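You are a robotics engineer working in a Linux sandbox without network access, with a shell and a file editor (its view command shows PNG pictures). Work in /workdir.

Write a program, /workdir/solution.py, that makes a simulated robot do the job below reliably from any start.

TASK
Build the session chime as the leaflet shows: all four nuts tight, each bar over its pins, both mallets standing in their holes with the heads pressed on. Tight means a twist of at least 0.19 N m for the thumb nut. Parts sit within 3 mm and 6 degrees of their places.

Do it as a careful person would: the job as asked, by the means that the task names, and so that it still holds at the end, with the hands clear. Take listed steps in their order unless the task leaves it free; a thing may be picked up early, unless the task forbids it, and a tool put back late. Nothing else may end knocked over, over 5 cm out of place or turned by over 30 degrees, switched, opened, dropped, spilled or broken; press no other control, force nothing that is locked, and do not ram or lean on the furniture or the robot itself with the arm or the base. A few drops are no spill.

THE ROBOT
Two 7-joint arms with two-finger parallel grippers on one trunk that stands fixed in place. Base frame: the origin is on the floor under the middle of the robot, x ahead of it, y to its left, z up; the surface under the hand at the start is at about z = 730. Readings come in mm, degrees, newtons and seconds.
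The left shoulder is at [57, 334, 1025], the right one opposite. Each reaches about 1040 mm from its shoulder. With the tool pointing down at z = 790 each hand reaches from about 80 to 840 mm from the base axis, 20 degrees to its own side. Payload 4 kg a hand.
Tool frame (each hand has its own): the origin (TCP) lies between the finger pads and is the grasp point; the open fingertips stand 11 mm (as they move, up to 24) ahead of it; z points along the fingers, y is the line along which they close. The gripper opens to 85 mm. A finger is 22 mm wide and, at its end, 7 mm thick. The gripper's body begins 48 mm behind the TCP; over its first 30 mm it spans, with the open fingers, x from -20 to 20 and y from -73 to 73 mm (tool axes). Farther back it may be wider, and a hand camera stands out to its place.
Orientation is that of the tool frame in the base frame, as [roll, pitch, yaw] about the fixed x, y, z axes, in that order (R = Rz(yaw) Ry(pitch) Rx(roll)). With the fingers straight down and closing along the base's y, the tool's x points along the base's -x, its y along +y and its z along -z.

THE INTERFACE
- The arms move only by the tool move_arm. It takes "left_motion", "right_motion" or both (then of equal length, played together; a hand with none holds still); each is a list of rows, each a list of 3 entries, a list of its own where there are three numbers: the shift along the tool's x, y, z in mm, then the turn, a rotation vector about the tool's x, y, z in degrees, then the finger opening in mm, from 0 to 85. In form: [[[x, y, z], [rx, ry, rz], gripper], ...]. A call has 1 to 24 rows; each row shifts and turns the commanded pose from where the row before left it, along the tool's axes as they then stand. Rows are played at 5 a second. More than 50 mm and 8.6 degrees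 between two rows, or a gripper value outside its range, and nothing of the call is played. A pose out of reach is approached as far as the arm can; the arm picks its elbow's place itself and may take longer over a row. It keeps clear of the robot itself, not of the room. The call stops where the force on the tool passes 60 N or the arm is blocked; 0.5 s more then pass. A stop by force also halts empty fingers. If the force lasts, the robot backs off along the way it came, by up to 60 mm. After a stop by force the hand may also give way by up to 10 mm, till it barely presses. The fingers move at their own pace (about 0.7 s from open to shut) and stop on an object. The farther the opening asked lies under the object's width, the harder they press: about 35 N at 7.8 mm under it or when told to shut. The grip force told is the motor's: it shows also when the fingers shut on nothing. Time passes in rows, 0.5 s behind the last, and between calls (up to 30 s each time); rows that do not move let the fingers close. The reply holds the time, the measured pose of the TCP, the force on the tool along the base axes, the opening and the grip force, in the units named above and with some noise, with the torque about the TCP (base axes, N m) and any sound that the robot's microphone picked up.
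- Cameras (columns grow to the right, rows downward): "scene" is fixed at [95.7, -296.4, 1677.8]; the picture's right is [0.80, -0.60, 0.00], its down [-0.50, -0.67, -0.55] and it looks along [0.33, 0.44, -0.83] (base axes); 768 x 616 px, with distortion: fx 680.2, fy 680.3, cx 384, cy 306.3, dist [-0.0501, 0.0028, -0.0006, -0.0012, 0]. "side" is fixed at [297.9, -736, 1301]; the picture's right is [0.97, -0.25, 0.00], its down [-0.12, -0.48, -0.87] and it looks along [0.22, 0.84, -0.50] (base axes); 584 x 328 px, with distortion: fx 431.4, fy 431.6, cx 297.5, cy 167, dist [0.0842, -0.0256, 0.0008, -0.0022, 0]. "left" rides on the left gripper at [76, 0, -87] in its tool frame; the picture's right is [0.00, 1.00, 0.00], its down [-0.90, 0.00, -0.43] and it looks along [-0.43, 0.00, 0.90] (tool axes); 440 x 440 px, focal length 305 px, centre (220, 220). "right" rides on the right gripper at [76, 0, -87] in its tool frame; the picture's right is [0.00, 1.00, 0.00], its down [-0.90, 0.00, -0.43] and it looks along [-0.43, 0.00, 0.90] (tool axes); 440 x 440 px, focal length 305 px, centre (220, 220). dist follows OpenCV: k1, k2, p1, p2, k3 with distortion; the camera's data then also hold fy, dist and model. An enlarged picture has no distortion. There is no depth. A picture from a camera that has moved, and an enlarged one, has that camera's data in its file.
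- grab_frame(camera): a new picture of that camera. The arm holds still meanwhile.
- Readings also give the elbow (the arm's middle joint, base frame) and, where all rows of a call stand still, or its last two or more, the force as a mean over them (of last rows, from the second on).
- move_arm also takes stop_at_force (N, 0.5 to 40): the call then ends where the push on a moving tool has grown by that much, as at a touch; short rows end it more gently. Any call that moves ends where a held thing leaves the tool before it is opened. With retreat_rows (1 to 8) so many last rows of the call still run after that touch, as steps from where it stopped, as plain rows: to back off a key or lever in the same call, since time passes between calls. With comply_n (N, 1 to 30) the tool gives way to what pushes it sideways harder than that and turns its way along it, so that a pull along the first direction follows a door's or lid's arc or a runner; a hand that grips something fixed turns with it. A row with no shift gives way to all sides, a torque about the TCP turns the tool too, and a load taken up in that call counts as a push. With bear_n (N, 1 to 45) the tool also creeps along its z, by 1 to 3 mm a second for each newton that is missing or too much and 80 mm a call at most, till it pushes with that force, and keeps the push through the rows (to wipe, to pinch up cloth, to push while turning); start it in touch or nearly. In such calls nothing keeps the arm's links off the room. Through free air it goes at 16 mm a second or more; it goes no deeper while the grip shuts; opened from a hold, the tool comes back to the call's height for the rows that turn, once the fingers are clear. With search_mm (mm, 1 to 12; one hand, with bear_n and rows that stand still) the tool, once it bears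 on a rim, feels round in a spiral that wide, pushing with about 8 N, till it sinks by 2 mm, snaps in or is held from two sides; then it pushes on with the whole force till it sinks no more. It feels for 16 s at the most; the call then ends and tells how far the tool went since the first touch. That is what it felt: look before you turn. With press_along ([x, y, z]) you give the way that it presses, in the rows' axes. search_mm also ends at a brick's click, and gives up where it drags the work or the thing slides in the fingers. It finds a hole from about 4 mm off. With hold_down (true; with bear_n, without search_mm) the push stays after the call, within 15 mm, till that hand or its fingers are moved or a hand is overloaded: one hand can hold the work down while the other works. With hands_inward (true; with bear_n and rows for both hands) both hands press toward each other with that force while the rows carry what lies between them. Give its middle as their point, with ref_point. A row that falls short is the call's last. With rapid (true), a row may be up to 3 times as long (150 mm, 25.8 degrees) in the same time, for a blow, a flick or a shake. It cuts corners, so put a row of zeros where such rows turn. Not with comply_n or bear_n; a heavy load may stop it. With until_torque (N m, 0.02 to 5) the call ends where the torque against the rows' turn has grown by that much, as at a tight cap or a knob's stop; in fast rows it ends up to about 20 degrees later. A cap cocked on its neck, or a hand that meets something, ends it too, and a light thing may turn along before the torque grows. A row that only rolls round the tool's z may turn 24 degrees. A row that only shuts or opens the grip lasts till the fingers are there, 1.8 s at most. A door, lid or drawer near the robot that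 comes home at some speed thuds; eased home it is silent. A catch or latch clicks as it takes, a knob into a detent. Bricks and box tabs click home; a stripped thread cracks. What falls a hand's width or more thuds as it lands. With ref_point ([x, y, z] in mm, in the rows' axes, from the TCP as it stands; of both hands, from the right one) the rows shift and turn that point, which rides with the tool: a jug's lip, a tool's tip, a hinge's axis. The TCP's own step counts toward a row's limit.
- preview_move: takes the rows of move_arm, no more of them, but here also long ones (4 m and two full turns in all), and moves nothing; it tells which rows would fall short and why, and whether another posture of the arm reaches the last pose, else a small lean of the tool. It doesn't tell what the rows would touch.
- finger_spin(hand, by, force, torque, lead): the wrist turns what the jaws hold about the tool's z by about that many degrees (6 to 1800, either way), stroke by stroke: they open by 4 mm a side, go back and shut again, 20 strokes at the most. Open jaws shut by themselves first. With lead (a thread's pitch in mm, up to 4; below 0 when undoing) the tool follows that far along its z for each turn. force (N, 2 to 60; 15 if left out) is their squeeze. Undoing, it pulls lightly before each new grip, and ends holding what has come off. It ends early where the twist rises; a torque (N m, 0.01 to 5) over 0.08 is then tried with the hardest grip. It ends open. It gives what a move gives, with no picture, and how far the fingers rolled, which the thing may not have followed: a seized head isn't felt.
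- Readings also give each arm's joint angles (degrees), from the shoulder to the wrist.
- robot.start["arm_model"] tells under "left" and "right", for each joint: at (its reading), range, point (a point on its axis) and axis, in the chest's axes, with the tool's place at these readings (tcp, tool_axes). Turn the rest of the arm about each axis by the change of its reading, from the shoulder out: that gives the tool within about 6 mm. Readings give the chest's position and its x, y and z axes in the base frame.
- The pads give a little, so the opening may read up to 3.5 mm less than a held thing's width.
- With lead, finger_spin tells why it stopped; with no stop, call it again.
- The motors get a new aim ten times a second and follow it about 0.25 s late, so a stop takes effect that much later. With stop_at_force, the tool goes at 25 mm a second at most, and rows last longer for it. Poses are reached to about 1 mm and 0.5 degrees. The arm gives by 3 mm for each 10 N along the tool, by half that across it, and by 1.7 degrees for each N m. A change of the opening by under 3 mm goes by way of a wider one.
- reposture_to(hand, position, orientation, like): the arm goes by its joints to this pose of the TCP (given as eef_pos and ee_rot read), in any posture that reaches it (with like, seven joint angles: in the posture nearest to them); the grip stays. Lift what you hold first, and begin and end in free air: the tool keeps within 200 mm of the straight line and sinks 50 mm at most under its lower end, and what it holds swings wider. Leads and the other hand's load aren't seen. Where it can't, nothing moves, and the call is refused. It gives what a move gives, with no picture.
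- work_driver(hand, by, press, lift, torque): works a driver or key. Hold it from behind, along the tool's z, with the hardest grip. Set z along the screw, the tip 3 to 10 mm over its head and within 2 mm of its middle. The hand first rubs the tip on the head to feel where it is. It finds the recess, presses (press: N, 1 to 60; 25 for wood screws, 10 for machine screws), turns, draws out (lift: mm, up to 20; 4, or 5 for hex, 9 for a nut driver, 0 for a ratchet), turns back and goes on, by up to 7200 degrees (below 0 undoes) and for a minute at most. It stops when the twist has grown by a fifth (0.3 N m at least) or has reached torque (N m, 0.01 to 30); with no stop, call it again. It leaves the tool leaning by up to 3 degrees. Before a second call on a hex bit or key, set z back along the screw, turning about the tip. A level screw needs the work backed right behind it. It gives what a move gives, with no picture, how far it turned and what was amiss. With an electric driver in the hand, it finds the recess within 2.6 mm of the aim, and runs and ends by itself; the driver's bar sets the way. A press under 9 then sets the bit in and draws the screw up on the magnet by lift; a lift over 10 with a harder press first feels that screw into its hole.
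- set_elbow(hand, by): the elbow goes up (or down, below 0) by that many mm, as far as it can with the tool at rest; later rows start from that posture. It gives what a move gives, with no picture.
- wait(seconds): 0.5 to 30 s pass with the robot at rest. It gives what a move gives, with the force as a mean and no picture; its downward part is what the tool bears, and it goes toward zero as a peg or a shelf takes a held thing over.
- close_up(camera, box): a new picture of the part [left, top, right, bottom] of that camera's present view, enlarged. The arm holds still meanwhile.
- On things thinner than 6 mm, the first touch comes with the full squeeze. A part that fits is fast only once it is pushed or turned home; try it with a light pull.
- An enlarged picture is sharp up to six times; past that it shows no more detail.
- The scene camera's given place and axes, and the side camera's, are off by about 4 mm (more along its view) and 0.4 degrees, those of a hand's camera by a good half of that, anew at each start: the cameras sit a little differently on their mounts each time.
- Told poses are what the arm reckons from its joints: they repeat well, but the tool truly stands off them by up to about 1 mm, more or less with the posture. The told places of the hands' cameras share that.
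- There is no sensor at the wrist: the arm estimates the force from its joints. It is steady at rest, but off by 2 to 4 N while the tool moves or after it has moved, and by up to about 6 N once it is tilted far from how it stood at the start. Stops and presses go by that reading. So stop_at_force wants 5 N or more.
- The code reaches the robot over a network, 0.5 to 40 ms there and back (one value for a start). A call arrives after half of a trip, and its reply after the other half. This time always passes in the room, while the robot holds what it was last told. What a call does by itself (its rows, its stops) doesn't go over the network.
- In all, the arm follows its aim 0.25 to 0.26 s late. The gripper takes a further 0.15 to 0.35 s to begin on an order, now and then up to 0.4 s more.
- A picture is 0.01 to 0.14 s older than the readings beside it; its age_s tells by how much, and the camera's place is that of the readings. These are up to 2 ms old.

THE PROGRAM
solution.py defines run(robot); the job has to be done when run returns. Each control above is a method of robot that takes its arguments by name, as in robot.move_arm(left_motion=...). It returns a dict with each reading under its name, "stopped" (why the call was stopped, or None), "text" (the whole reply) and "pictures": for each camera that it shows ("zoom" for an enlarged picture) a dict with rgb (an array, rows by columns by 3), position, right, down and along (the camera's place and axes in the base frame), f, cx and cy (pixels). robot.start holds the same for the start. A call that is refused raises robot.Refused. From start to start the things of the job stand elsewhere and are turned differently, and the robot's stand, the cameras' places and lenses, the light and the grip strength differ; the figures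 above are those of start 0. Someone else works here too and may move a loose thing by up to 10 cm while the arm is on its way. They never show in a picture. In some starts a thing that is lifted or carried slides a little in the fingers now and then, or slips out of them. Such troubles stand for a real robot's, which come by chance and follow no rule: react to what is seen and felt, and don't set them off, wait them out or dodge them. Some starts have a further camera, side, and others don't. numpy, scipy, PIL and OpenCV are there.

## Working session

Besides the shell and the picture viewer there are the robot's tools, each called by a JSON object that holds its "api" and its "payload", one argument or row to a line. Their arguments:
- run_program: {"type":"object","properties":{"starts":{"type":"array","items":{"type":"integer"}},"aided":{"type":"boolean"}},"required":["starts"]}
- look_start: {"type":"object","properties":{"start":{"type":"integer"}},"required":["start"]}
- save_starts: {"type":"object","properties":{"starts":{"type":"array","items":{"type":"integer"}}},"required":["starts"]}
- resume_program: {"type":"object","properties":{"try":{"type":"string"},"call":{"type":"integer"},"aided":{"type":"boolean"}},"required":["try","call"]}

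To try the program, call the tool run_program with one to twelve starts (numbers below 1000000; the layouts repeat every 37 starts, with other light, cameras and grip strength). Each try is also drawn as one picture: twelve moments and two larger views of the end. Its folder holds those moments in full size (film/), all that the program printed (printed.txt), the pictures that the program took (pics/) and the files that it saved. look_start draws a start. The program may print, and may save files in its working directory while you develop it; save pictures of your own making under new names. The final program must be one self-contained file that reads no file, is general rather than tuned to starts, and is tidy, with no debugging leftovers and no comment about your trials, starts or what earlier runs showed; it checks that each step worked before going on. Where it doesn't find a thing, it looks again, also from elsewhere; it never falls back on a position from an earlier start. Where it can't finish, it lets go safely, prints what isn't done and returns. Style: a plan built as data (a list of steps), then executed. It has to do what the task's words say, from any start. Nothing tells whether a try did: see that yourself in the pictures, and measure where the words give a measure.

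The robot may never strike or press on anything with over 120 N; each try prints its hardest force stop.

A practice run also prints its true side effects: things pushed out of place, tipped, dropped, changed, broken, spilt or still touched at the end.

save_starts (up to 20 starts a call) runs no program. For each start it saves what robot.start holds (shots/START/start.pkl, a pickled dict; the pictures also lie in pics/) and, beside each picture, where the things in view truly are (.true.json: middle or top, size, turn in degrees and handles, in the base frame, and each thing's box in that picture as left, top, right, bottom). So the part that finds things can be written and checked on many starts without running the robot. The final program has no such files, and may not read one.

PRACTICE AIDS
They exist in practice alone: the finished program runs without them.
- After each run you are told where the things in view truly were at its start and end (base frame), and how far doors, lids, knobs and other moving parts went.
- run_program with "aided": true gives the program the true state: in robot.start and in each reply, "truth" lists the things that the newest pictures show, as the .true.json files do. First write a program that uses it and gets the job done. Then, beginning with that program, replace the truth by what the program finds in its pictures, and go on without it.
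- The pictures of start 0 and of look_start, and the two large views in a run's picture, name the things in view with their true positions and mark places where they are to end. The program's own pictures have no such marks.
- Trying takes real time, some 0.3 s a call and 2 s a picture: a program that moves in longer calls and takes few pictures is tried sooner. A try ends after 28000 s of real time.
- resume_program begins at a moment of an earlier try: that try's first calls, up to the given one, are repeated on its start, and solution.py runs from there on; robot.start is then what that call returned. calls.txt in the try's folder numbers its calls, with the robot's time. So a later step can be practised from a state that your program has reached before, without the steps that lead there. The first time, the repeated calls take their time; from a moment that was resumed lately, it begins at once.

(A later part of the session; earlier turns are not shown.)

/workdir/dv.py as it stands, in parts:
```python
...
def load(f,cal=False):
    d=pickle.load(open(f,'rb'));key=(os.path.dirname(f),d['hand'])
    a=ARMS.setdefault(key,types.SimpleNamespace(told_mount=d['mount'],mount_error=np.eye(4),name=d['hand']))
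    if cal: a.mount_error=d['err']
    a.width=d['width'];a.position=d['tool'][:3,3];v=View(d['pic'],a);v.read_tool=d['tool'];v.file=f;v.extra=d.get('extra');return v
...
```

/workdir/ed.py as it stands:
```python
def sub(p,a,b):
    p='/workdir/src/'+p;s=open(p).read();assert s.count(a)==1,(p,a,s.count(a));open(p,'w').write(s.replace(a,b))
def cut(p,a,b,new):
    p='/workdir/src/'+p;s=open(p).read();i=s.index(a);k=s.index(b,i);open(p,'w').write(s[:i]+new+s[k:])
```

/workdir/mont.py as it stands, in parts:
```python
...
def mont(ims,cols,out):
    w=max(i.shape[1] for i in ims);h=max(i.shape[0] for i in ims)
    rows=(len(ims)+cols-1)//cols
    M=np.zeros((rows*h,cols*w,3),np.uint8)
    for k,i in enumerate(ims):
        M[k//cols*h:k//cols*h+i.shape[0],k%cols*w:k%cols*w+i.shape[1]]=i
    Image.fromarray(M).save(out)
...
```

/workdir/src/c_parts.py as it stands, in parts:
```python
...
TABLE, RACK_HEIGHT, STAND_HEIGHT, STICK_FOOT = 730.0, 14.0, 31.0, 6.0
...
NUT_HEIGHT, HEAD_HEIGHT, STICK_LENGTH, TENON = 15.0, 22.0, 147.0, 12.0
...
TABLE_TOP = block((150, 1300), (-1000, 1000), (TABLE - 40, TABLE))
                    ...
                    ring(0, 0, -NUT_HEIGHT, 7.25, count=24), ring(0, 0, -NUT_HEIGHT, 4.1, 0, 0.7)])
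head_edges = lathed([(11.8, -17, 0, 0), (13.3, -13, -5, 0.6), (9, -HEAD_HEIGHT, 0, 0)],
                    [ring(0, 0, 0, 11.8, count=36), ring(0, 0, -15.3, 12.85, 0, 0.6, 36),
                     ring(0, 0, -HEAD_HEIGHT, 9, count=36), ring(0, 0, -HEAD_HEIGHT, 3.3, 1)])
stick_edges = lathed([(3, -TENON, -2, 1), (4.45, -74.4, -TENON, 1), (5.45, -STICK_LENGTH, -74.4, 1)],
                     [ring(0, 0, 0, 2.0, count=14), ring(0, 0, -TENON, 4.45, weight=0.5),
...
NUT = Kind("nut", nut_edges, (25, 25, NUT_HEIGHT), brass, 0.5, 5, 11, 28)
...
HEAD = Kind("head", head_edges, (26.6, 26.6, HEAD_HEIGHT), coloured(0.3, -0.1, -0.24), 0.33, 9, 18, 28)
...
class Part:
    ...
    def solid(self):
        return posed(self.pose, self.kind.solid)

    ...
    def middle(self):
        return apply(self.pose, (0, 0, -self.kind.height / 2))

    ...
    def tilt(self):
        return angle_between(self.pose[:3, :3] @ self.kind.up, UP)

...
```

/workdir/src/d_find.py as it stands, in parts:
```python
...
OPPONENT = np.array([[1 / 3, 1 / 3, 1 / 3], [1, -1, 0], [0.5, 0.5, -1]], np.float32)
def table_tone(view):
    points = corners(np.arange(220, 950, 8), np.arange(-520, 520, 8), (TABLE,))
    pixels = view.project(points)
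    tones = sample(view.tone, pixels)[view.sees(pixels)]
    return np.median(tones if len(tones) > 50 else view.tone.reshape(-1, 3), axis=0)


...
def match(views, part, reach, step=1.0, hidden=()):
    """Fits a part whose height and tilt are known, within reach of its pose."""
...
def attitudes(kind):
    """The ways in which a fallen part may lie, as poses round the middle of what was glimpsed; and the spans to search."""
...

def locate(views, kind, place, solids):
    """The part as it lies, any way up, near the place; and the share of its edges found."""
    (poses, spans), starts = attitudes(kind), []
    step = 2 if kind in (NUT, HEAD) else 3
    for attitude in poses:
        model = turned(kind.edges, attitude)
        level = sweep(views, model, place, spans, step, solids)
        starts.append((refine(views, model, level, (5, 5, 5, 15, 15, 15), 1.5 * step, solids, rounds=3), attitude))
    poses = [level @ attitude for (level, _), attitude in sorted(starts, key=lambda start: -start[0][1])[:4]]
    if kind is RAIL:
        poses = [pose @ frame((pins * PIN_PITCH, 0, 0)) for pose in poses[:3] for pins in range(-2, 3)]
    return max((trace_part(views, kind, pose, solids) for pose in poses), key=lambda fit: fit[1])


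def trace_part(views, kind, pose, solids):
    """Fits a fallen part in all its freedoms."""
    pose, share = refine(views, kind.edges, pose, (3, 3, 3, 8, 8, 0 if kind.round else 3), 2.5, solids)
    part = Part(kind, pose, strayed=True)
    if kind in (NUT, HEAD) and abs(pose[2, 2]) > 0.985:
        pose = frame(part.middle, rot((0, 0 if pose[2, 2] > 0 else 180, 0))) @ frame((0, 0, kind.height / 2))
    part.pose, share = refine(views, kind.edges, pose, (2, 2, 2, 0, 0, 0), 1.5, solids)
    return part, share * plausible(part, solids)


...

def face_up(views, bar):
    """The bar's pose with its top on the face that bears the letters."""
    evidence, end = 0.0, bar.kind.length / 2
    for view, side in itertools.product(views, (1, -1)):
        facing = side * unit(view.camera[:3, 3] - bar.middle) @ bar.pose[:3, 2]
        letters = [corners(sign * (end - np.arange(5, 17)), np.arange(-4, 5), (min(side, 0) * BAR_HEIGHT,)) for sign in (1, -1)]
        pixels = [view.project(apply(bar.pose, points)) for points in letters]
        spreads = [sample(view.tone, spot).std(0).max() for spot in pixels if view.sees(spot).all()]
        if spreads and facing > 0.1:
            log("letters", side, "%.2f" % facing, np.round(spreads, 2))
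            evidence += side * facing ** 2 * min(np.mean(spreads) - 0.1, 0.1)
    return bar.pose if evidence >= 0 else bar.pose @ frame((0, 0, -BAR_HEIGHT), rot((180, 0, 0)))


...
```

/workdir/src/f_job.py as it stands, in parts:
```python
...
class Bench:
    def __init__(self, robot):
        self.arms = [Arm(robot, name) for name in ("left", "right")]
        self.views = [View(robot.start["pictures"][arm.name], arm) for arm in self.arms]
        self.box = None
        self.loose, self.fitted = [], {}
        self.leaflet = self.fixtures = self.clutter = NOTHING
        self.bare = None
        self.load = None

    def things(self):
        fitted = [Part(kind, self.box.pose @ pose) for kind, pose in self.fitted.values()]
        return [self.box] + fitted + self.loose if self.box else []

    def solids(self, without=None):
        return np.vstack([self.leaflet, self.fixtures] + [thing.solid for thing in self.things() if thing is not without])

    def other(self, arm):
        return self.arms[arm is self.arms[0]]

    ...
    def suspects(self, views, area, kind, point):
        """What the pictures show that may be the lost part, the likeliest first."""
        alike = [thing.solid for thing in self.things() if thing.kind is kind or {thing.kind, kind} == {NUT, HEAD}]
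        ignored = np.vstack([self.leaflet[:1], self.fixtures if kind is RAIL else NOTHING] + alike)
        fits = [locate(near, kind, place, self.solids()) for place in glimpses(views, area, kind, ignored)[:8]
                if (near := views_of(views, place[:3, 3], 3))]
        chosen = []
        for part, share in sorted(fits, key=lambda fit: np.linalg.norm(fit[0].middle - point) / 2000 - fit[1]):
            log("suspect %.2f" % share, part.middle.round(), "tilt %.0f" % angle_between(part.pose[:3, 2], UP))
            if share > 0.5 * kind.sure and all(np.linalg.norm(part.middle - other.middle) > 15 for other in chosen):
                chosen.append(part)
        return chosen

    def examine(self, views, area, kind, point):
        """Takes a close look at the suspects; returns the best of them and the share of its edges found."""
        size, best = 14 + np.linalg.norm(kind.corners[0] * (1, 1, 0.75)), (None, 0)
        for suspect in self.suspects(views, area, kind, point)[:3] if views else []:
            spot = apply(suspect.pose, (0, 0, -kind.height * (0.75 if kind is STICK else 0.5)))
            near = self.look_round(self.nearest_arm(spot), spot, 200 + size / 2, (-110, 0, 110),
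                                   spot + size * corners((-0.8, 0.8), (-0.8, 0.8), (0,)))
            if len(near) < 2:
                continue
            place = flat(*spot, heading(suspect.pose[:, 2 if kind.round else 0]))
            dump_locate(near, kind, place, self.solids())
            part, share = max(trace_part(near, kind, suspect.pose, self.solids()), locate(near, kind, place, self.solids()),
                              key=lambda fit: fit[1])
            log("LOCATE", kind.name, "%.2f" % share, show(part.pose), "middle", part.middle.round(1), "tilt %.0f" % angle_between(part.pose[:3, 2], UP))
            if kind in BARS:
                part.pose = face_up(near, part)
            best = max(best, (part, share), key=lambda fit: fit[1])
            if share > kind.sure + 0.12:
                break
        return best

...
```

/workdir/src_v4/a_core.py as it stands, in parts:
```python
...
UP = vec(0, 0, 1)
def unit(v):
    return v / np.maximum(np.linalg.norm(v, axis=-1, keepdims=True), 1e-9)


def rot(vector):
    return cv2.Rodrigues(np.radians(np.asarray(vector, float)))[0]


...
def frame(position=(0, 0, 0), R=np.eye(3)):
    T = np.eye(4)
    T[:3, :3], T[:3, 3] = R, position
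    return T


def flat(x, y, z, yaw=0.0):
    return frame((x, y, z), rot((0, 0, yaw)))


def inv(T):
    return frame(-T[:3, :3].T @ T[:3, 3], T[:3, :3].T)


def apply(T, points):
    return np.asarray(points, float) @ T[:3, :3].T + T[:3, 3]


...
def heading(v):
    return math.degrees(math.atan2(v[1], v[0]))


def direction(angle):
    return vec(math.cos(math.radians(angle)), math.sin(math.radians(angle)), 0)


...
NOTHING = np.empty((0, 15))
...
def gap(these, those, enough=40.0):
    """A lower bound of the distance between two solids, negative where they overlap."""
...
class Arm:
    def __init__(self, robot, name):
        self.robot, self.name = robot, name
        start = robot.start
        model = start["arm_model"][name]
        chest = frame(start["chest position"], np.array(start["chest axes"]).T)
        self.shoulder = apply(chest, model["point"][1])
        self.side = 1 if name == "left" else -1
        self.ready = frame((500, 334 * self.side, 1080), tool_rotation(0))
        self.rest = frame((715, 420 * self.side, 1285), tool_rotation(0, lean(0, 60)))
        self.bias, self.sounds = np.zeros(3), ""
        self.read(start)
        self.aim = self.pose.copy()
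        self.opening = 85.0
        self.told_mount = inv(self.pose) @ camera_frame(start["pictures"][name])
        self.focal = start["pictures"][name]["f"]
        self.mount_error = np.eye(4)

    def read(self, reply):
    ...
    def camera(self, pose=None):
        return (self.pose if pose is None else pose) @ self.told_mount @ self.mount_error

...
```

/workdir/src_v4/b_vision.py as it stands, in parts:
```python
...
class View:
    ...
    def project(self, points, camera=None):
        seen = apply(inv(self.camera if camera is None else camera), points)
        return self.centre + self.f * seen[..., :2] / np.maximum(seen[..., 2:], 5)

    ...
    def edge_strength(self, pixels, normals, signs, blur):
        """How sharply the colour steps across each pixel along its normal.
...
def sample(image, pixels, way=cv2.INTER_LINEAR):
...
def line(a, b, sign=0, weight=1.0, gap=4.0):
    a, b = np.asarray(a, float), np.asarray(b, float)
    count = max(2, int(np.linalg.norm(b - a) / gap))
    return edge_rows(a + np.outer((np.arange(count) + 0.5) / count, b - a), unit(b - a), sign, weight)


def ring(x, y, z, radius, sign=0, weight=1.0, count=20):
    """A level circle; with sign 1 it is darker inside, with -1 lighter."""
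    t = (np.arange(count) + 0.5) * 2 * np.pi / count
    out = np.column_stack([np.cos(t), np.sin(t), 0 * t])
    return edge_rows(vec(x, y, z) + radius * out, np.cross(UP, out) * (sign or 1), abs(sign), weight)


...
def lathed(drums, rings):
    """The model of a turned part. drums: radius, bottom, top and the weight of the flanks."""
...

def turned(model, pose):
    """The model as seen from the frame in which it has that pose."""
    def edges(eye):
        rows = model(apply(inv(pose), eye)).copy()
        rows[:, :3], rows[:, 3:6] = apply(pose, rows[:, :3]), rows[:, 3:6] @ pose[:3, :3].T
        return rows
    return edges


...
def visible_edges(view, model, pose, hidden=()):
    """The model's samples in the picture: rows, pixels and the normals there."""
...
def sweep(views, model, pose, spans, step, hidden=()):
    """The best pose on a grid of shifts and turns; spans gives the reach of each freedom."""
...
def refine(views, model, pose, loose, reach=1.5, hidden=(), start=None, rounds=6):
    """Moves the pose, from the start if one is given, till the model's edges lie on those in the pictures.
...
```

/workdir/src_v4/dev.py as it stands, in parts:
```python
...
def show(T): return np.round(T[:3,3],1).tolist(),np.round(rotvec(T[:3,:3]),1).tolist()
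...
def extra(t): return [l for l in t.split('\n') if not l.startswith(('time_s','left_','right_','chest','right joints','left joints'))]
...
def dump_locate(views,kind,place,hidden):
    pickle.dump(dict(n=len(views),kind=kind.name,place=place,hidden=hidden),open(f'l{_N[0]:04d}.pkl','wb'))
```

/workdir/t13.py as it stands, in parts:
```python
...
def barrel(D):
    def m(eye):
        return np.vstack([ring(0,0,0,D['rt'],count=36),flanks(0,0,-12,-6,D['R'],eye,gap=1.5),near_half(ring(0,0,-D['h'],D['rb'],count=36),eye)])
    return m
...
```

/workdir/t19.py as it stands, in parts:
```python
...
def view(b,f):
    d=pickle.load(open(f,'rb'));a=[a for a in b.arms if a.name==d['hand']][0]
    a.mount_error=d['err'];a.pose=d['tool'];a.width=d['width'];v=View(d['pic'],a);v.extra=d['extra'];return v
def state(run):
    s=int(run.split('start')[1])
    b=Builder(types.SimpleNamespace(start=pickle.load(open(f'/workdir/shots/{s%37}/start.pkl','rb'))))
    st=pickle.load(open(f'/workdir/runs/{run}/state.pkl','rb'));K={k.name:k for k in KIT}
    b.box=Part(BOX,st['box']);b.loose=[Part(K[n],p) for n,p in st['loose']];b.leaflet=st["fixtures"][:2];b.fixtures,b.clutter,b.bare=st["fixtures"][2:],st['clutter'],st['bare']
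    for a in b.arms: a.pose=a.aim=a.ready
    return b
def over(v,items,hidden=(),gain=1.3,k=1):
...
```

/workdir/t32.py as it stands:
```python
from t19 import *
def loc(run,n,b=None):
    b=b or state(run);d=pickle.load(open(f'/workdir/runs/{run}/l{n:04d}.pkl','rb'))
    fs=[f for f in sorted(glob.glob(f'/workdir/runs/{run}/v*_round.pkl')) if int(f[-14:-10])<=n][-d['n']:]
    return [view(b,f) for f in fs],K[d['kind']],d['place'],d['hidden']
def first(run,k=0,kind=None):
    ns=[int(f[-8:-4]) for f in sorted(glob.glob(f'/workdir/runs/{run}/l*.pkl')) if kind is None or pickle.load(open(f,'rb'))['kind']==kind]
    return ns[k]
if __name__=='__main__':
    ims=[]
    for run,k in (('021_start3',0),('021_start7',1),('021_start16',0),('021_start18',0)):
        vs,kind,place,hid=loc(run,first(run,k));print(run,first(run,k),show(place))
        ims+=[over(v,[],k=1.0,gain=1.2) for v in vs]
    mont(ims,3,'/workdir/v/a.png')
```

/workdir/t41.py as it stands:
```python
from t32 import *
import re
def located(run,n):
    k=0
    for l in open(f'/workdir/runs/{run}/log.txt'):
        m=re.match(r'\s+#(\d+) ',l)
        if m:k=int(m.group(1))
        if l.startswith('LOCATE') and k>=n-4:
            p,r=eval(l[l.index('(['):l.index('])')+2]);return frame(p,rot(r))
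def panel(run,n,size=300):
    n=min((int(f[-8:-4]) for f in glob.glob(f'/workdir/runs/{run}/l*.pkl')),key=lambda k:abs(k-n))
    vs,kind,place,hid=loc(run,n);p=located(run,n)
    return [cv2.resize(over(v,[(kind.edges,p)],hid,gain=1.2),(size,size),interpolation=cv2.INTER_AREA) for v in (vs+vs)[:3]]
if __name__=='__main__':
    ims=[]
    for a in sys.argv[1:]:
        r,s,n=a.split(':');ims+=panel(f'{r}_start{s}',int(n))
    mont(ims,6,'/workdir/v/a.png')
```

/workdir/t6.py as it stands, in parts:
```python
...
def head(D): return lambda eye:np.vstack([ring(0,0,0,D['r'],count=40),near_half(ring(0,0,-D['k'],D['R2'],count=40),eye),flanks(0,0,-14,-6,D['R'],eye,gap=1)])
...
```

View /workdir/v/a.png

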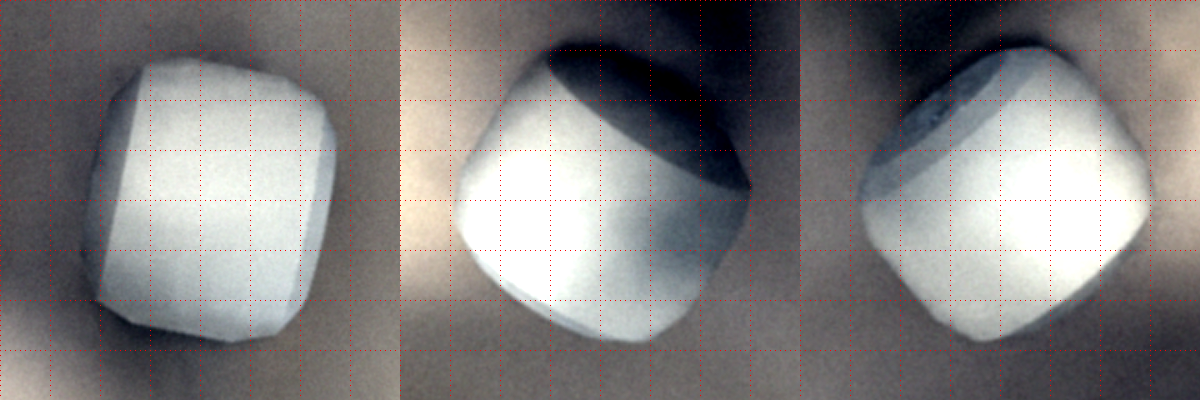

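```bash
cd /workdir && python - <<'E'
from ed import *
sub('b_vision.py','def turned(model, pose):','''def barrel(profile, bore):
    """The model of a convex turned part with a bore underneath. profile: radius, height and the weight of the crease there."""
    radii, heights, _ = np.array(profile, float).T
    normals = unit(np.column_stack([-np.diff(np.pad(heights, 1, "edge")), np.diff(np.pad(radii, 1))]))

    def edges(eye):
        rows = [ring(0, 0, heights[-1], bore, 1)] if unit(eye)[2] < -0.3 else []
        for i, (radius, z, crease) in enumerate(profile):
            circle = ring(0, 0, z, radius, count=36)
            out, sight = circle[:, :3] * (1, 1, 0) / radius, eye - circle[:, :3]
            above, below = [((radial * out + axial * UP) * sight).sum(1) > 0 for radial, axial in normals[i:i + 2]]
            circle[:, 7] = np.where(above != below, max(crease, 0.6), crease * above)
            rows.append(circle[circle[:, 7] > 0])
            radial, axial = normals[i]
            grazing = (radius * radial - axial * (eye[2] - z)) / (radial * math.hypot(*eye[:2]) + 1e-9)
            for side in (-1, 1) if i and abs(grazing) < 0.9 else ():
                out = direction(heading(eye) + side * math.degrees(math.acos(grazing)))
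                weight = 0.8 * math.hypot(*unit(eye)[:2])
                rows.append(line(radii[i - 1] * out + heights[i - 1] * UP, radius * out + z * UP, 0, weight, 1.5))
        return np.vstack(rows)
    return edges


def turned(model, pose):''')
E
cat > t44.py <<'E'
from t41 import *
old=HEAD.edges
D=[]
for run in sorted(glob.glob('/workdir/runs/02[23]_*')+glob.glob('/workdir/runs/018_*')):
    run=run.split('/')[-1];b=state(run)
    for f in sorted(glob.glob(f'/workdir/runs/{run}/v*_sight.pkl')+glob.glob(f'/workdir/runs/{run}/v*_placed.pkl')):
        if pickle.load(open(f,'rb'))['extra'][0]=='head': v=view(b,f);v.arm=types.SimpleNamespace(mount_error=v.arm.mount_error);D.append((v,v.extra[1]))
D=D[::2]
ref=[match([v],Part(HEAD,p),6) for v,p in D];print('old',np.percentile([s for _,s in ref],[0,10,50]).round(2))
n=min((int(f[-8:-4]) for f in glob.glob('/workdir/runs/023_start52/l*.pkl')),key=lambda k:abs(k-236));vs,kind,place,hid=loc('023_start52',n)
for z1,z2,z3,r3,r4 in ((4.5,14.5,19,11.8,9),(4.5,14.5,19.5,11.8,9.5),(4.5,15,19.7,11.8,9.5),(4.7,14.5,19.3,11.5,9)):
    HEAD.edges=barrel([(11.8,0,1),(13.3,-z1,0),(13.3,-z2,0),(r3,-z3,0.3),(r4,-22,0.6)],3.3)
    new=[match([v],Part(HEAD,p),6) for v,p in D]
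    p,s=locate(vs,HEAD,place,hid)
    print(z1,z2,z3,r3,r4,np.percentile([s for _,s in new],[0,10,50]).round(2),np.percentile([np.linalg.norm((a[0]-b[0])[:2,3]) for a,b in zip(new,ref)],[50,100]).round(2),'side %.2f'%s,p.middle.round(1),'%.0f'%p.tilt)
mont([over(v,[(HEAD.edges,p.pose)],hid) for v in vs],3,'/workdir/v/a.png')
E
python t44.py
```

```text
old [0.63 0.69 0.79]
4.5 14.5 19 11.8 9 [0.62 0.67 0.78] [0.14 0.84] side 0.34 [489.5 -85.2 741.6] 85
4.5 14.5 19.5 11.8 9.5 [0.61 0.66 0.77] [0.14 0.71] side 0.35 [489.5 -85.2 741.4] 84
4.5 15 19.7 11.8 9.5 [0.58 0.64 0.76] [0.16 0.66] side 0.35 [489.6 -85.3 741.3] 84
4.7 14.5 19.3 11.5 9 [0.64 0.7  0.79] [0.14 0.81] side 0.35 [489.5 -85.3 741.5] 85
```

View /workdir/v/a.png

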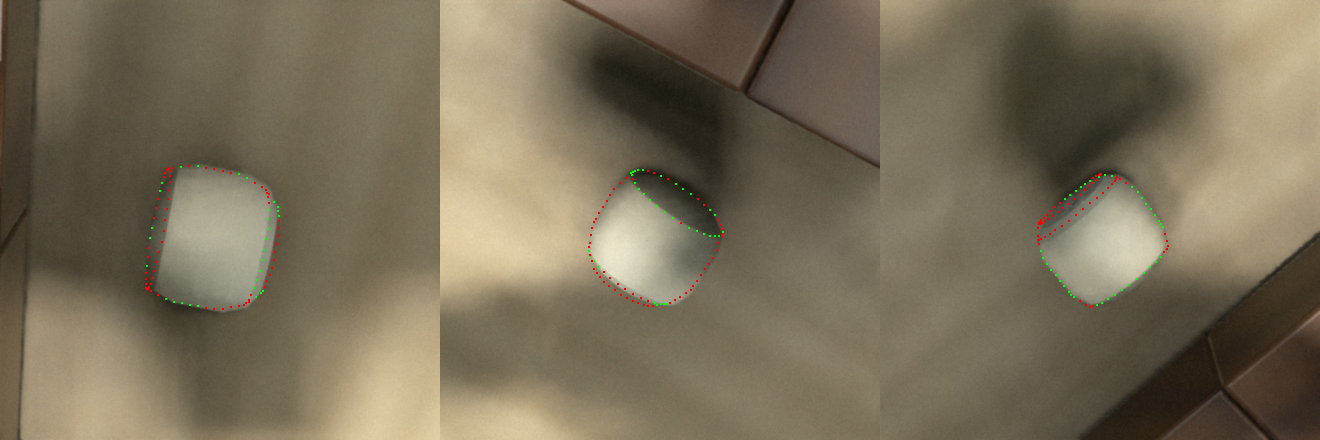

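```bash
cd /workdir && python - <<'E'
from ed import *
cut('c_parts.py','head_edges = lathed(','stick_edges =','''head_edges = barrel([(9, 2.3, 0), (11.8, 0, 1), (13.3, -4.7, 0), (13.3, -14.8, 0), (11.7, -19.6, 0.3), (9, -HEAD_HEIGHT, 0.6)], 3.3)
''')
E
cat > t44.py <<'E'
from t41 import *
D=[]
for run in sorted(glob.glob('/workdir/runs/02[23]_*')+glob.glob('/workdir/runs/018_*')):
    run=run.split('/')[-1];b=state(run)
    T={}
    for f in sorted(glob.glob(f'/workdir/runs/{run}/v*_survey.pkl')):
        v=view(b,f);T.setdefault(v.arm.name,[]).append(table_tone(v)@OPPONENT.T)
    T={k:np.median(t,0) for k,t in T.items()}
    for f in sorted(glob.glob(f'/workdir/runs/{run}/v*_sight.pkl')+glob.glob(f'/workdir/runs/{run}/v*_placed.pkl')):
        if pickle.load(open(f,'rb'))['extra'][0]=='head': v=view(b,f);v.T=T[v.arm.name];v.arm=types.SimpleNamespace(mount_error=v.arm.mount_error);D.append((v,v.extra[1]))
    if run=='023_start52': T52=T
D=D[::2]
new=[match([v],Part(HEAD,p),6) for v,p in D];print(np.percentile([s for _,s in new],[0,10,50]).round(2))
def hue(v,p,T): return np.median(sample(v.tone,v.project(apply(p,HEAD.hull*(.6,.6,.6)-(0,0,4.4))))@OPPONENT.T,0)-T
print(np.percentile([hue(v,p,v.T) for (v,_),(p,_) in zip(D,new)],[0,10,50,90,100],axis=0).round(2))
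ims=[]
for k in (236,284,246,306,334,343):
    n=min((int(f[-8:-4]) for f in glob.glob('/workdir/runs/023_start52/l*.pkl')),key=lambda q:abs(q-k));vs,kind,place,hid=loc('023_start52',n)
    p,s=locate(vs,HEAD,place,hid);print(k,'%.2f'%s,p.middle.round(1),'%.0f'%p.tilt,[hue(v,p.pose,T52[v.arm.name]).round(2).tolist() for v in vs][:2])
E
python t44.py | sed -e 's/\([0-9]\.[0-9][0-9]\)[0-9]*/\1/g'
```

```text
[0.59 0.65 0.77]
[[-0.93 -0.17 -0.2 ]
 [-0.59 -0.1  -0.14]
 [-0.17 -0.08 -0.11]
 [ 0.38 -0.07 -0.09]
 [ 0.54 -0.02 -0.02]]
236 0.30 [491.7 -85.4 740.9] 98 [[-0.02, -0.07, -0.11], [-0.07, -0.07, -0.11]]
284 0.30 [491.6 -85.4 741. ] 97 [[-0.02, -0.07, -0.11], [-0.10, -0.07, -0.11]]
246 0.31 [ 635.1 -341.2  738.5] 0 [[0.10, -0.07, -0.14], [0.10, -0.07, -0.11]]
306 0.30 [580.8 285.  744.4] 92 [[-1.00, -0.50, -1.02], [-0.88, -0.47, -0.99]]
334 0.35 [521.2 393.9 741. ] 93 [[-0.92, 0.27, -0.69], [-0.37, 0.14, -0.54]]
343 0.35 [523.8 176.  752.9] 10 [[-1.10, 0.07, -0.0], [-1.05, 0.05, -0.01]]
```

```bash
cd /workdir && cat > t45.py <<'E'
from t41 import *
n=min((int(f[-8:-4]) for f in glob.glob('/workdir/runs/023_start52/l*.pkl')),key=lambda q:abs(q-236));vs,kind,place,hid=loc('023_start52',n)
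base=frame((490,-85.3,743.3),rot((0,90,0)))
def mk(q): return barrel([(q[0],q[1],0),(11.8,0,1),(q[2],-q[3],0),(q[2],-q[4],0),(q[5],-q[6],0.3),(q[7],-q[8],0.6)],3.3)
def score(q,pose,r=1.5):
    return refine(vs,mk(q),pose,(3,3,3,8,8,0),r)
q=np.array([9,2.3,13.3,4.7,14.8,11.7,19.6,9,22.])
for flip in (0,180):
    pose=base@frame(R=rot((flip,0,0)))@frame((0,0,9.8));p,s=score(q,pose,3);p,s=score(q,p);print(flip,s,Part(HEAD,p).middle.round(1),Part(HEAD,p).tilt)
pose=base@frame((0,0,9.8));p,s=score(q,pose,3);p,s=score(q,p)
ims=[over(v,[(mk(q),p)],k=2,gain=1.4)[240:680,200:640] for v in vs]
for it in range(4):
    for i in range(9):
        for d in (-.4,.4):
            q2=q.copy();q2[i]+=d;p2,s2=score(q2,p)
            if s2>s+0.002: q,p,s=q2,p2,s2
print(q.round(1),s,Part(HEAD,p).middle.round(1),Part(HEAD,p).tilt)
mont(ims+[over(v,[(mk(q),p)],k=2,gain=1.4)[240:680,200:640] for v in vs],3,'/workdir/v/a.png')
E
python t45.py
```

```text
0 0.29611628310369276 [489.4 -85.3 740.8] 82.76334119313945
180 0.3096697672337266 [491.7 -85.4 741. ] 98.2042890438495
[ 8.6  1.1 13.3  4.7 14.  12.1 19.2  9.  21.2] 0.4833189623053036 [489.1 -85.2 741.7] 87.1375334405109
```

View /workdir/v/a.png

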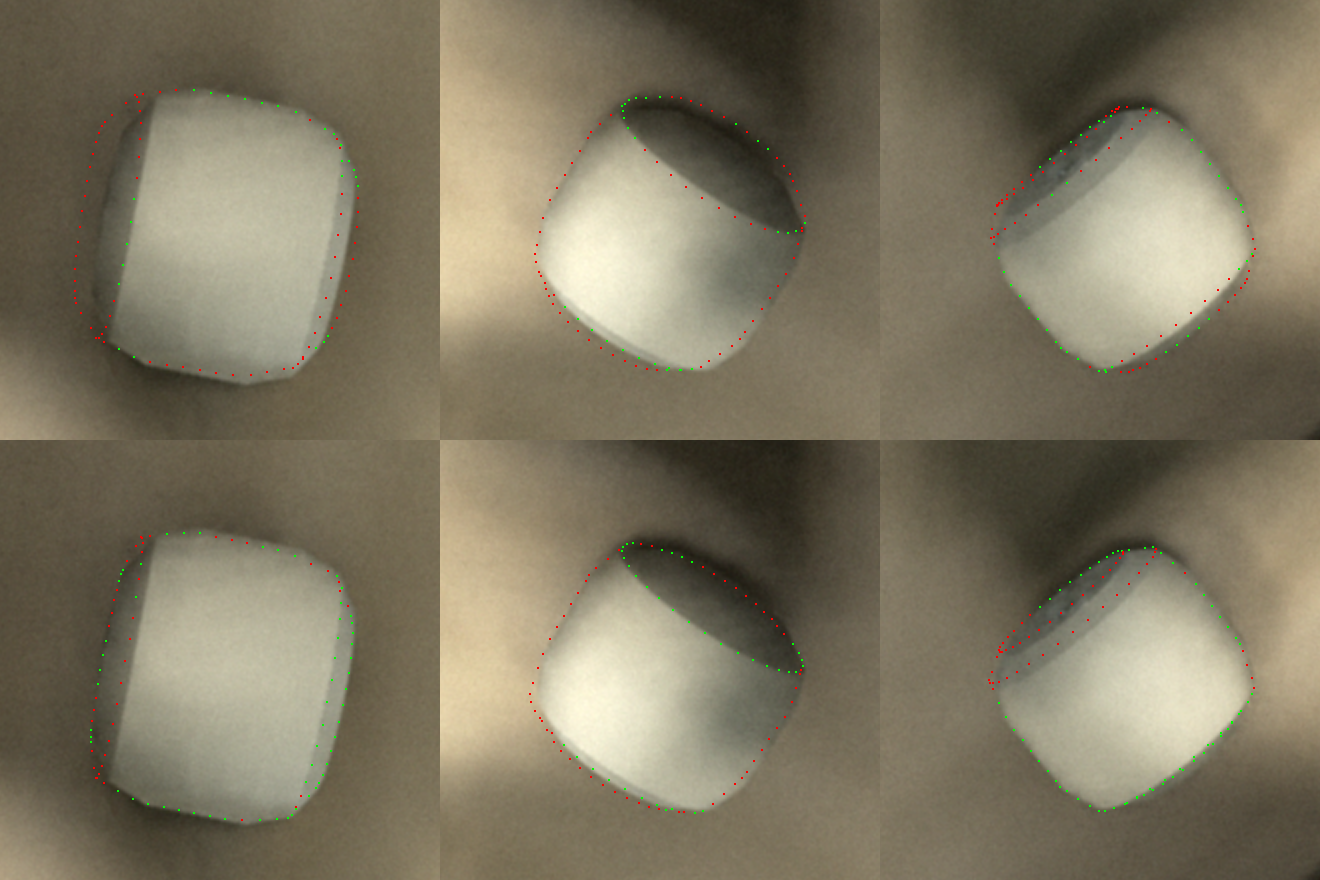

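```bash
cd /workdir && cat > t45.py <<'E'
from t41 import *
def L(k):
    return loc('023_start52',min((int(f[-8:-4]) for f in glob.glob('/workdir/runs/023_start52/l*.pkl')),key=lambda q:abs(q-k)))[0]
S=[[L(236),frame((490,-85.3,743.3),rot((0,90,0)))@frame((0,0,11))],[L(246),flat(635,-341,752)]]
def mk(q): return barrel([(q[0],0,0),(q[1],-q[2],1),(q[3],-q[4],0),(q[3],q[4]-22,0),(q[1],q[2]-22,0.5),(q[0],-22,0.6)],3.3)
def score(q,ps,r=1.5):
    o=[refine(vs,mk(q),p,(3,3,3,8*(i==0),8*(i==0),0),r) for i,((vs,_),p) in enumerate(zip(S,ps))];return [p for p,_ in o],np.array([s for _,s in o])
q=np.array([9,11.8,2,13.3,6.]);ps,s=score(q,[p for _,p in S],3);ps,s=score(q,ps);print(s)
for it in range(5):
    for i in range(5):
        for d in (-.25,.25):
            q2=q.copy();q2[i]+=d;p2,s2=score(q2,ps)
            if s2.sum()>s.sum()+0.003: q,ps,s=q2,p2,s2
print(q.round(2),s,[(Part(HEAD,p).middle.round(1),Part(HEAD,p).tilt.round()) for p in ps])
E
python t45.py
```

```text
[0.35770952 0.3978884 ]
[ 8.75 11.8   1.5  13.55  5.75] [0.44614614 0.39527026] [(array([490.1, -85.4, 741.9]), np.float64(90.0)), (array([ 635.1, -341.1,  739.8]), np.float64(0.0))]
```

```bash
cd /workdir && python - <<'E'
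from ed import *
cut('c_parts.py','head_edges = barrel(','stick_edges =','''head_edges = barrel([(8.8, 0, 0), (11.8, -1.8, 1), (13.4, -5.8, 0), (13.4, -16.2, 0), (11.8, -20.2, 0.4), (8.8, -22, 0.6)], 3.3)
''')
cut('d_find.py','def trace_part(','def face_up(','''def trace_part(views, kind, pose, things):
    """Fits a fallen part in all its freedoms; its share is that in the two pictures that show it best."""
    pose, _ = refine(views, kind.edges, pose, (3, 3, 3, 8, 8, 0 if kind.round else 3), 2.5, things.solids)
    part = Part(kind, pose, strayed=True)
    if kind in (NUT, HEAD) and abs(pose[2, 2]) > 0.985:
        pose = frame(part.middle, rot((0, 0 if pose[2, 2] > 0 else 180, 0))) @ frame((0, 0, kind.height / 2))
    part.pose, _ = refine(views, kind.edges, pose, (2, 2, 2, 0, 0, 0), 1.5, things.solids)
    shares = [refine([view], kind.edges, part.pose, (0.3, 0.3, 0.3, 0, 0, 0), 1.5, things.solids, rounds=3)[1]
              * (ivory(view, part) if kind is HEAD else 1) for view in views]
    return part, sum(sorted(shares)[-2:]) / 2 * plausible(part, things)


def ivory(view, part):
    """How well the part's hue in the picture fits that of a head."""
    pixels = view.project((apply(part.pose, part.kind.hull) + part.middle) / 2)
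    _, *hue = (np.median(sample(view.tone, pixels), axis=0) - view.arm.table_tone) @ OPPONENT.T
    return np.clip(1.6 - math.dist(hue, (-0.09, -0.14)) / 0.13, 0, 1)


def plausible(part, things):
    """1 if the part rests on something and does not stick in it, else less."""
    core = part.solid[:1]
    core[:, 3:6] *= 0.3
    if gap(part.solid, np.vstack([things.solids, TABLE_TOP])) > 5 or part.heights.min() < TABLE - 5 or gap(core, things.parts) < -1:
        return 0.0
    return 1.0 if gap(core, things.solids) > -1 else 0.75


''')
sub('d_find.py','def locate(views, kind, place, solids):','''# The blocks of all that is known to be on the table, and those of the kit's parts among them.
Things = namedtuple("Things", "solids parts")


def locate(views, kind, place, things):''')
sub('d_find.py','''place, spans, step, solids)
        starts.append((refine(views, model, level, (5, 5, 5, 15, 15, 15), 1.5 * step, solids, rounds=3)''','''place, spans, step, things.solids)
        starts.append((refine(views, model, level, (5, 5, 5, 15, 15, 15), 1.5 * step, things.solids, rounds=3)''')
sub('d_find.py','trace_part(views, kind, pose, solids) for pose in poses','trace_part(views, kind, pose, things) for pose in poses')
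sub('f_job.py','''        self.box = None
''','''        for view in self.views:
            view.arm.table_tone = table_tone(view)
        self.box = None
''')
sub('a_core.py','''        self.mount_error = np.eye(4)
''','''        self.mount_error, self.table_tone = np.eye(4), None
        self.setbacks = []
''')
sub('f_job.py','''    def other(self, arm):''','''    def known(self):
        return Things(self.solids(), np.vstack([NOTHING] + [thing.solid for thing in self.things()[1:]]))

    def other(self, arm):''')
sub('f_job.py','locate(near, kind, place, self.solids()) for place in','locate(near, kind, place, self.known()) for place in')
sub('f_job.py','trace_part(near, kind, suspect.pose, self.solids()), locate(near, kind, place, self.solids())','trace_part(near, kind, suspect.pose, self.known()), locate(near, kind, place, self.known())')
sub('f_job.py','dump_locate(near, kind, place, self.solids())','dump_locate(near, kind, place, self.solids())')
E
sed -i 's/^    return \[view(b,f) for f in fs\],K\[d\[.kind.\]\],d\[.place.\],d\[.hidden.\]/    for f in sorted(glob.glob(f"\/workdir\/runs\/{run}\/v*_survey.pkl"))[::-1]: v=view(b,f);v.arm.table_tone=table_tone(v)\n&/' t32.py
cat > t46.py <<'E'
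from t41 import *
from multiprocessing import Pool
def one(a):
    run,n=a;vs,kind,place,hid=loc(run,n)
    if len(vs)<2: return None
    p,s=locate(vs,kind,place,Things(hid,NOTHING));v=vs[1]
    im=cv2.resize(over(v,[(kind.edges,p.pose)],hid,gain=1.2),(150,150),interpolation=cv2.INTER_AREA)
    cv2.putText(im,'%.2f t%.0f'%(s,p.tilt),(2,14),0,.5,(255,255,0),1);cv2.putText(im,f'{run[9:]}:{n}',(2,146),0,.4,(255,255,255),1)
    return kind.name[-4:],s,im
A=[(f.split('/')[-2],int(f[-8:-4])) for f in sorted(glob.glob(f'/workdir/runs/{sys.argv[1]}_*/l*.pkl'))]
with Pool(2) as P: R=[r for r in P.map(one,A,1) if r]
R.sort(key=lambda r:(r[0],r[1]));mont([r[2] for r in R],12,'/workdir/v/a.png');print(len(R))
E
timeout 570 python t46.py 023
```

```text
88
```

View /workdir/v/a.png

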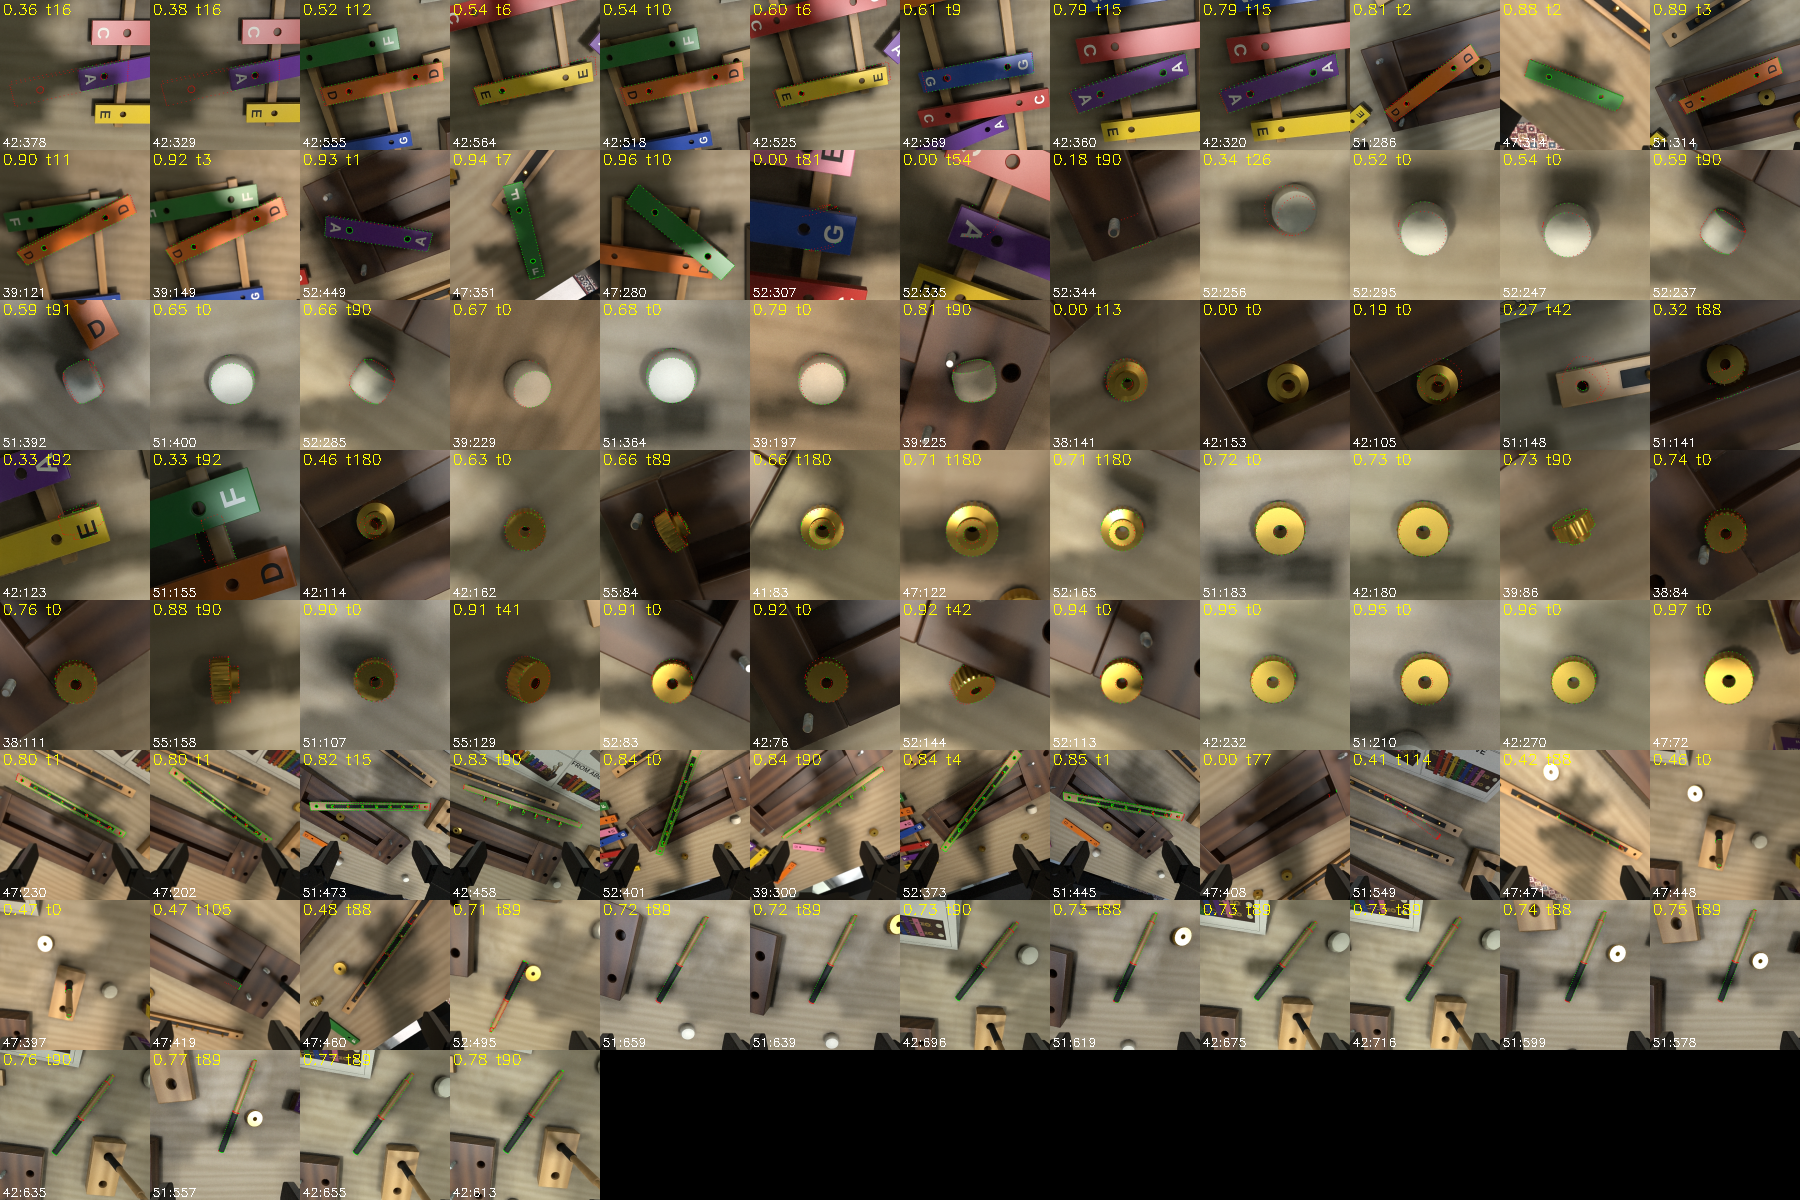

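```bash
cd /workdir && cat > t47.py <<'E'
from t41 import *
ims=[]
for s,n,k in ((55,158,1),(55,158,0),(47,122,1),(38,141,1),(42,114,0),(42,114,2),(51,141,0),(51,141,2)):
    vs,kind,place,hid=loc(f'023_start{s}',n);v=vs[k]
    p,sh=trace_part(vs,kind,located(f'023_start{s}',n),Things(NOTHING,NOTHING)) if s not in (42,51) else (None,0)
    im=over(v,[(kind.edges,p.pose)] if p else [],gain=1.5 if p else 2.5,k=2 if p else 1)
    ims.append(im[240:640,240:640] if p else im[20:420,20:420])
mont(ims,4,'/workdir/v/a.png')
for s,n,g in ((42,114,(560,79,746)),(51,141,(555,-5,749))):
    vs,kind,place,hid=loc(f'023_start{s}',n);b=state(f'023_start{s}')
    import t18;t18.plausible=lambda *a:1
    p,sh=locate(vs,kind,flat(*g),Things(NOTHING,NOTHING));print(sh,p.middle.round(1),p.tilt,apply(inv(b.box.pose),p.middle).round(1),p.heights.min())
E
python t47.py
```

```text
0.7521252861067103 [560.5  78.5 749.8] 180.0 [-111.3   -1.3  -16.2] 742.2651713807926
0.8707354884031979 [555.2  -4.4 752.1] 27.52400328555537 [-37.7  -2.6 -13.9] 742.0729238029072
```

View /workdir/v/a.png

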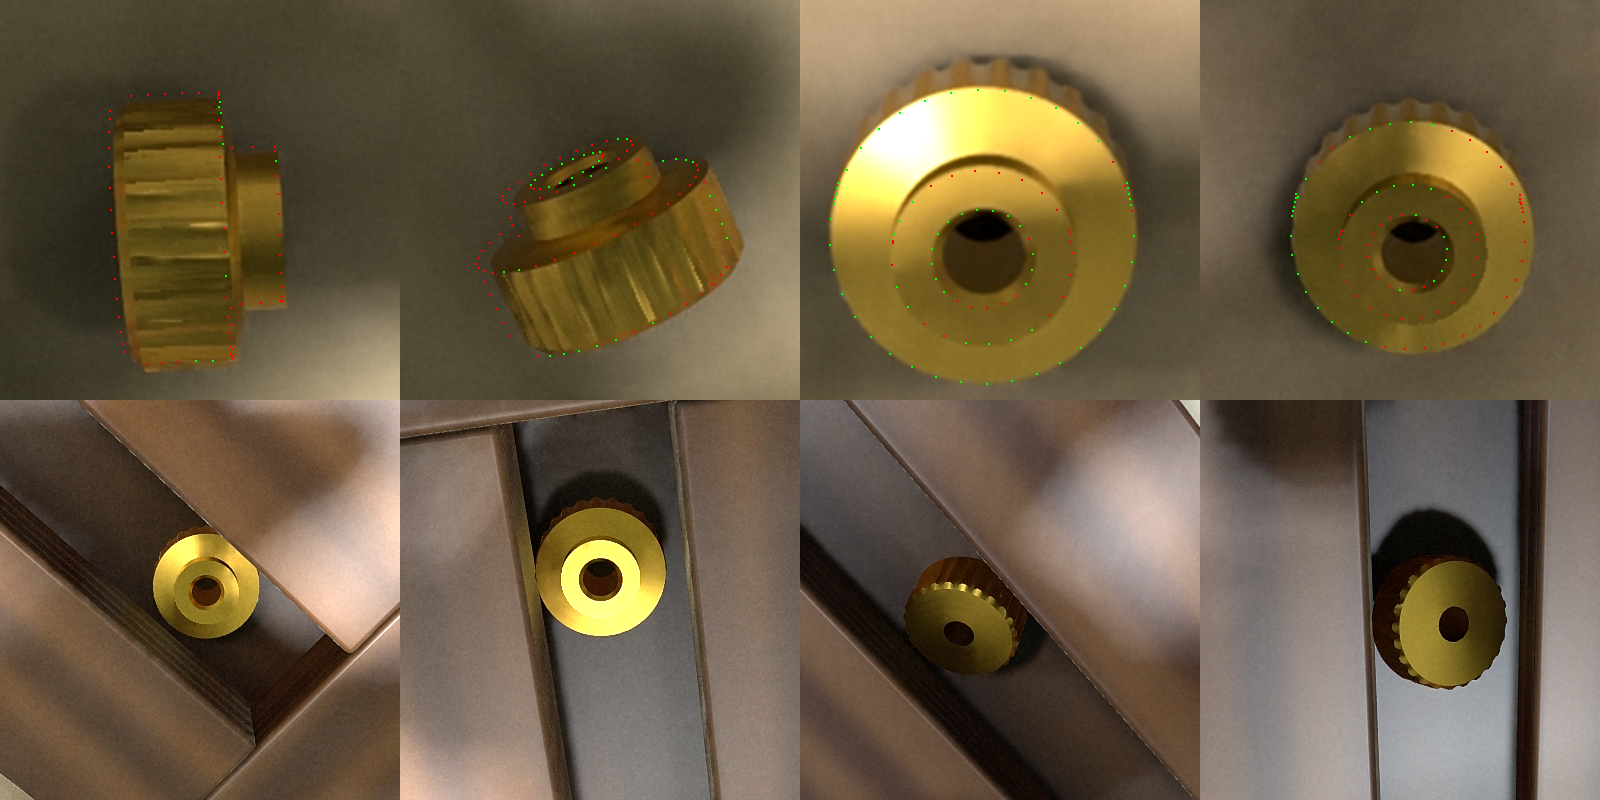

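```bash
cd /workdir && cat > t48.py <<'E'
from t41 import *
for s,n in ((42,114),(51,141),(42,153)):
    vs,kind,place,hid=loc(f'023_start{s}',n);b=state(f'023_start{s}');o=[]
    for d in np.arange(18,36,1.):
        t=0
        for v in vs:
            e=apply(inv(b.box.pose),v.camera[:3,3]);side=-np.sign(e[1])
            if abs(e[1])<30: continue
            r,p,nn=visible_edges(v,lambda eye:line((-140,side*15.7,-d),(100,side*15.7,-d),gap=1),b.box.pose)
            t+=v.edge_strength(p,nn,r[:,6],2).mean()
        o.append(int(t*100))
    print(s,dict(zip(range(18,36),o)))
vs,kind,place,hid=loc('023_start38',141);print(show(place))
(poses,spans)=attitudes(kind)
for a in poses[:2]:
    m=turned(kind.edges,a);l=sweep(vs,m,place,spans,2,hid);q,s=refine(vs,m,l,(5,5,5,15,15,15),3,hid,rounds=3);print(show(l)[0],show(q),s,trace_part(vs,kind,q@a,Things(hid,NOTHING))[1])
E
python t48.py; grep -a -B6 -m1 'LOCATE nut 0.72' runs/023_start38/log.txt | grep -a -E 'LOCATE' ; grep -a suspect runs/023_start38/log.txt | tail -8
```

```text
42 {18: 6, 19: 6, 20: 10, 21: 13, 22: 20, 23: 33, 24: 39, 25: 33, 26: 27, 27: 31, 28: 40, 29: 47, 30: 46, 31: 38, 32: 25, 33: 14, 34: 11, 35: 12}
51 {18: 5, 19: 4, 20: 6, 21: 7, 22: 8, 23: 12, 24: 23, 25: 37, 26: 47, 27: 47, 28: 39, 29: 29, 30: 22, 31: 19, 32: 23, 33: 30, 34: 34, 35: 35}
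42 {18: 8, 19: 8, 20: 4, 21: 6, 22: 9, 23: 14, 24: 19, 25: 21, 26: 21, 27: 24, 28: 32, 29: 39, 30: 39, 31: 33, 32: 23, 33: 14, 34: 8, 35: 7}
([357.4, 140.7, 736.3], [-0.0, -0.0, -116.6])
[356.5, 138.9, 730.3] ([357.0, 140.3, 731.5], [9.0, 1.3, -116.1]) 0.49959805803668406 0.0
[356.5, 138.9, 730.3] ([356.8, 139.6, 731.4], [0.6, 0.7, -117.0]) 0.49012380640638664 0.0
LOCATE nut 0.72 ([356.6, 140.2, 730.4], [0.0, -180.0, -0.0]) middle [356.6 140.2 737.9] tilt 180
suspect 0.84 [357. 141. 736.] tilt 10
suspect 0.75 [524. 387. 750.] tilt 59
suspect 0.59 [637. 294. 767.] tilt 44
suspect 0.57 [655. 373. 759.] tilt 46
suspect 0.48 [ 617. -119.  760.] tilt 46
suspect 0.00 [362. 139. 756.] tilt 91
suspect 0.00 [643. 349. 786.] tilt 48
suspect 0.00 [651. 356. 778.] tilt 48
```

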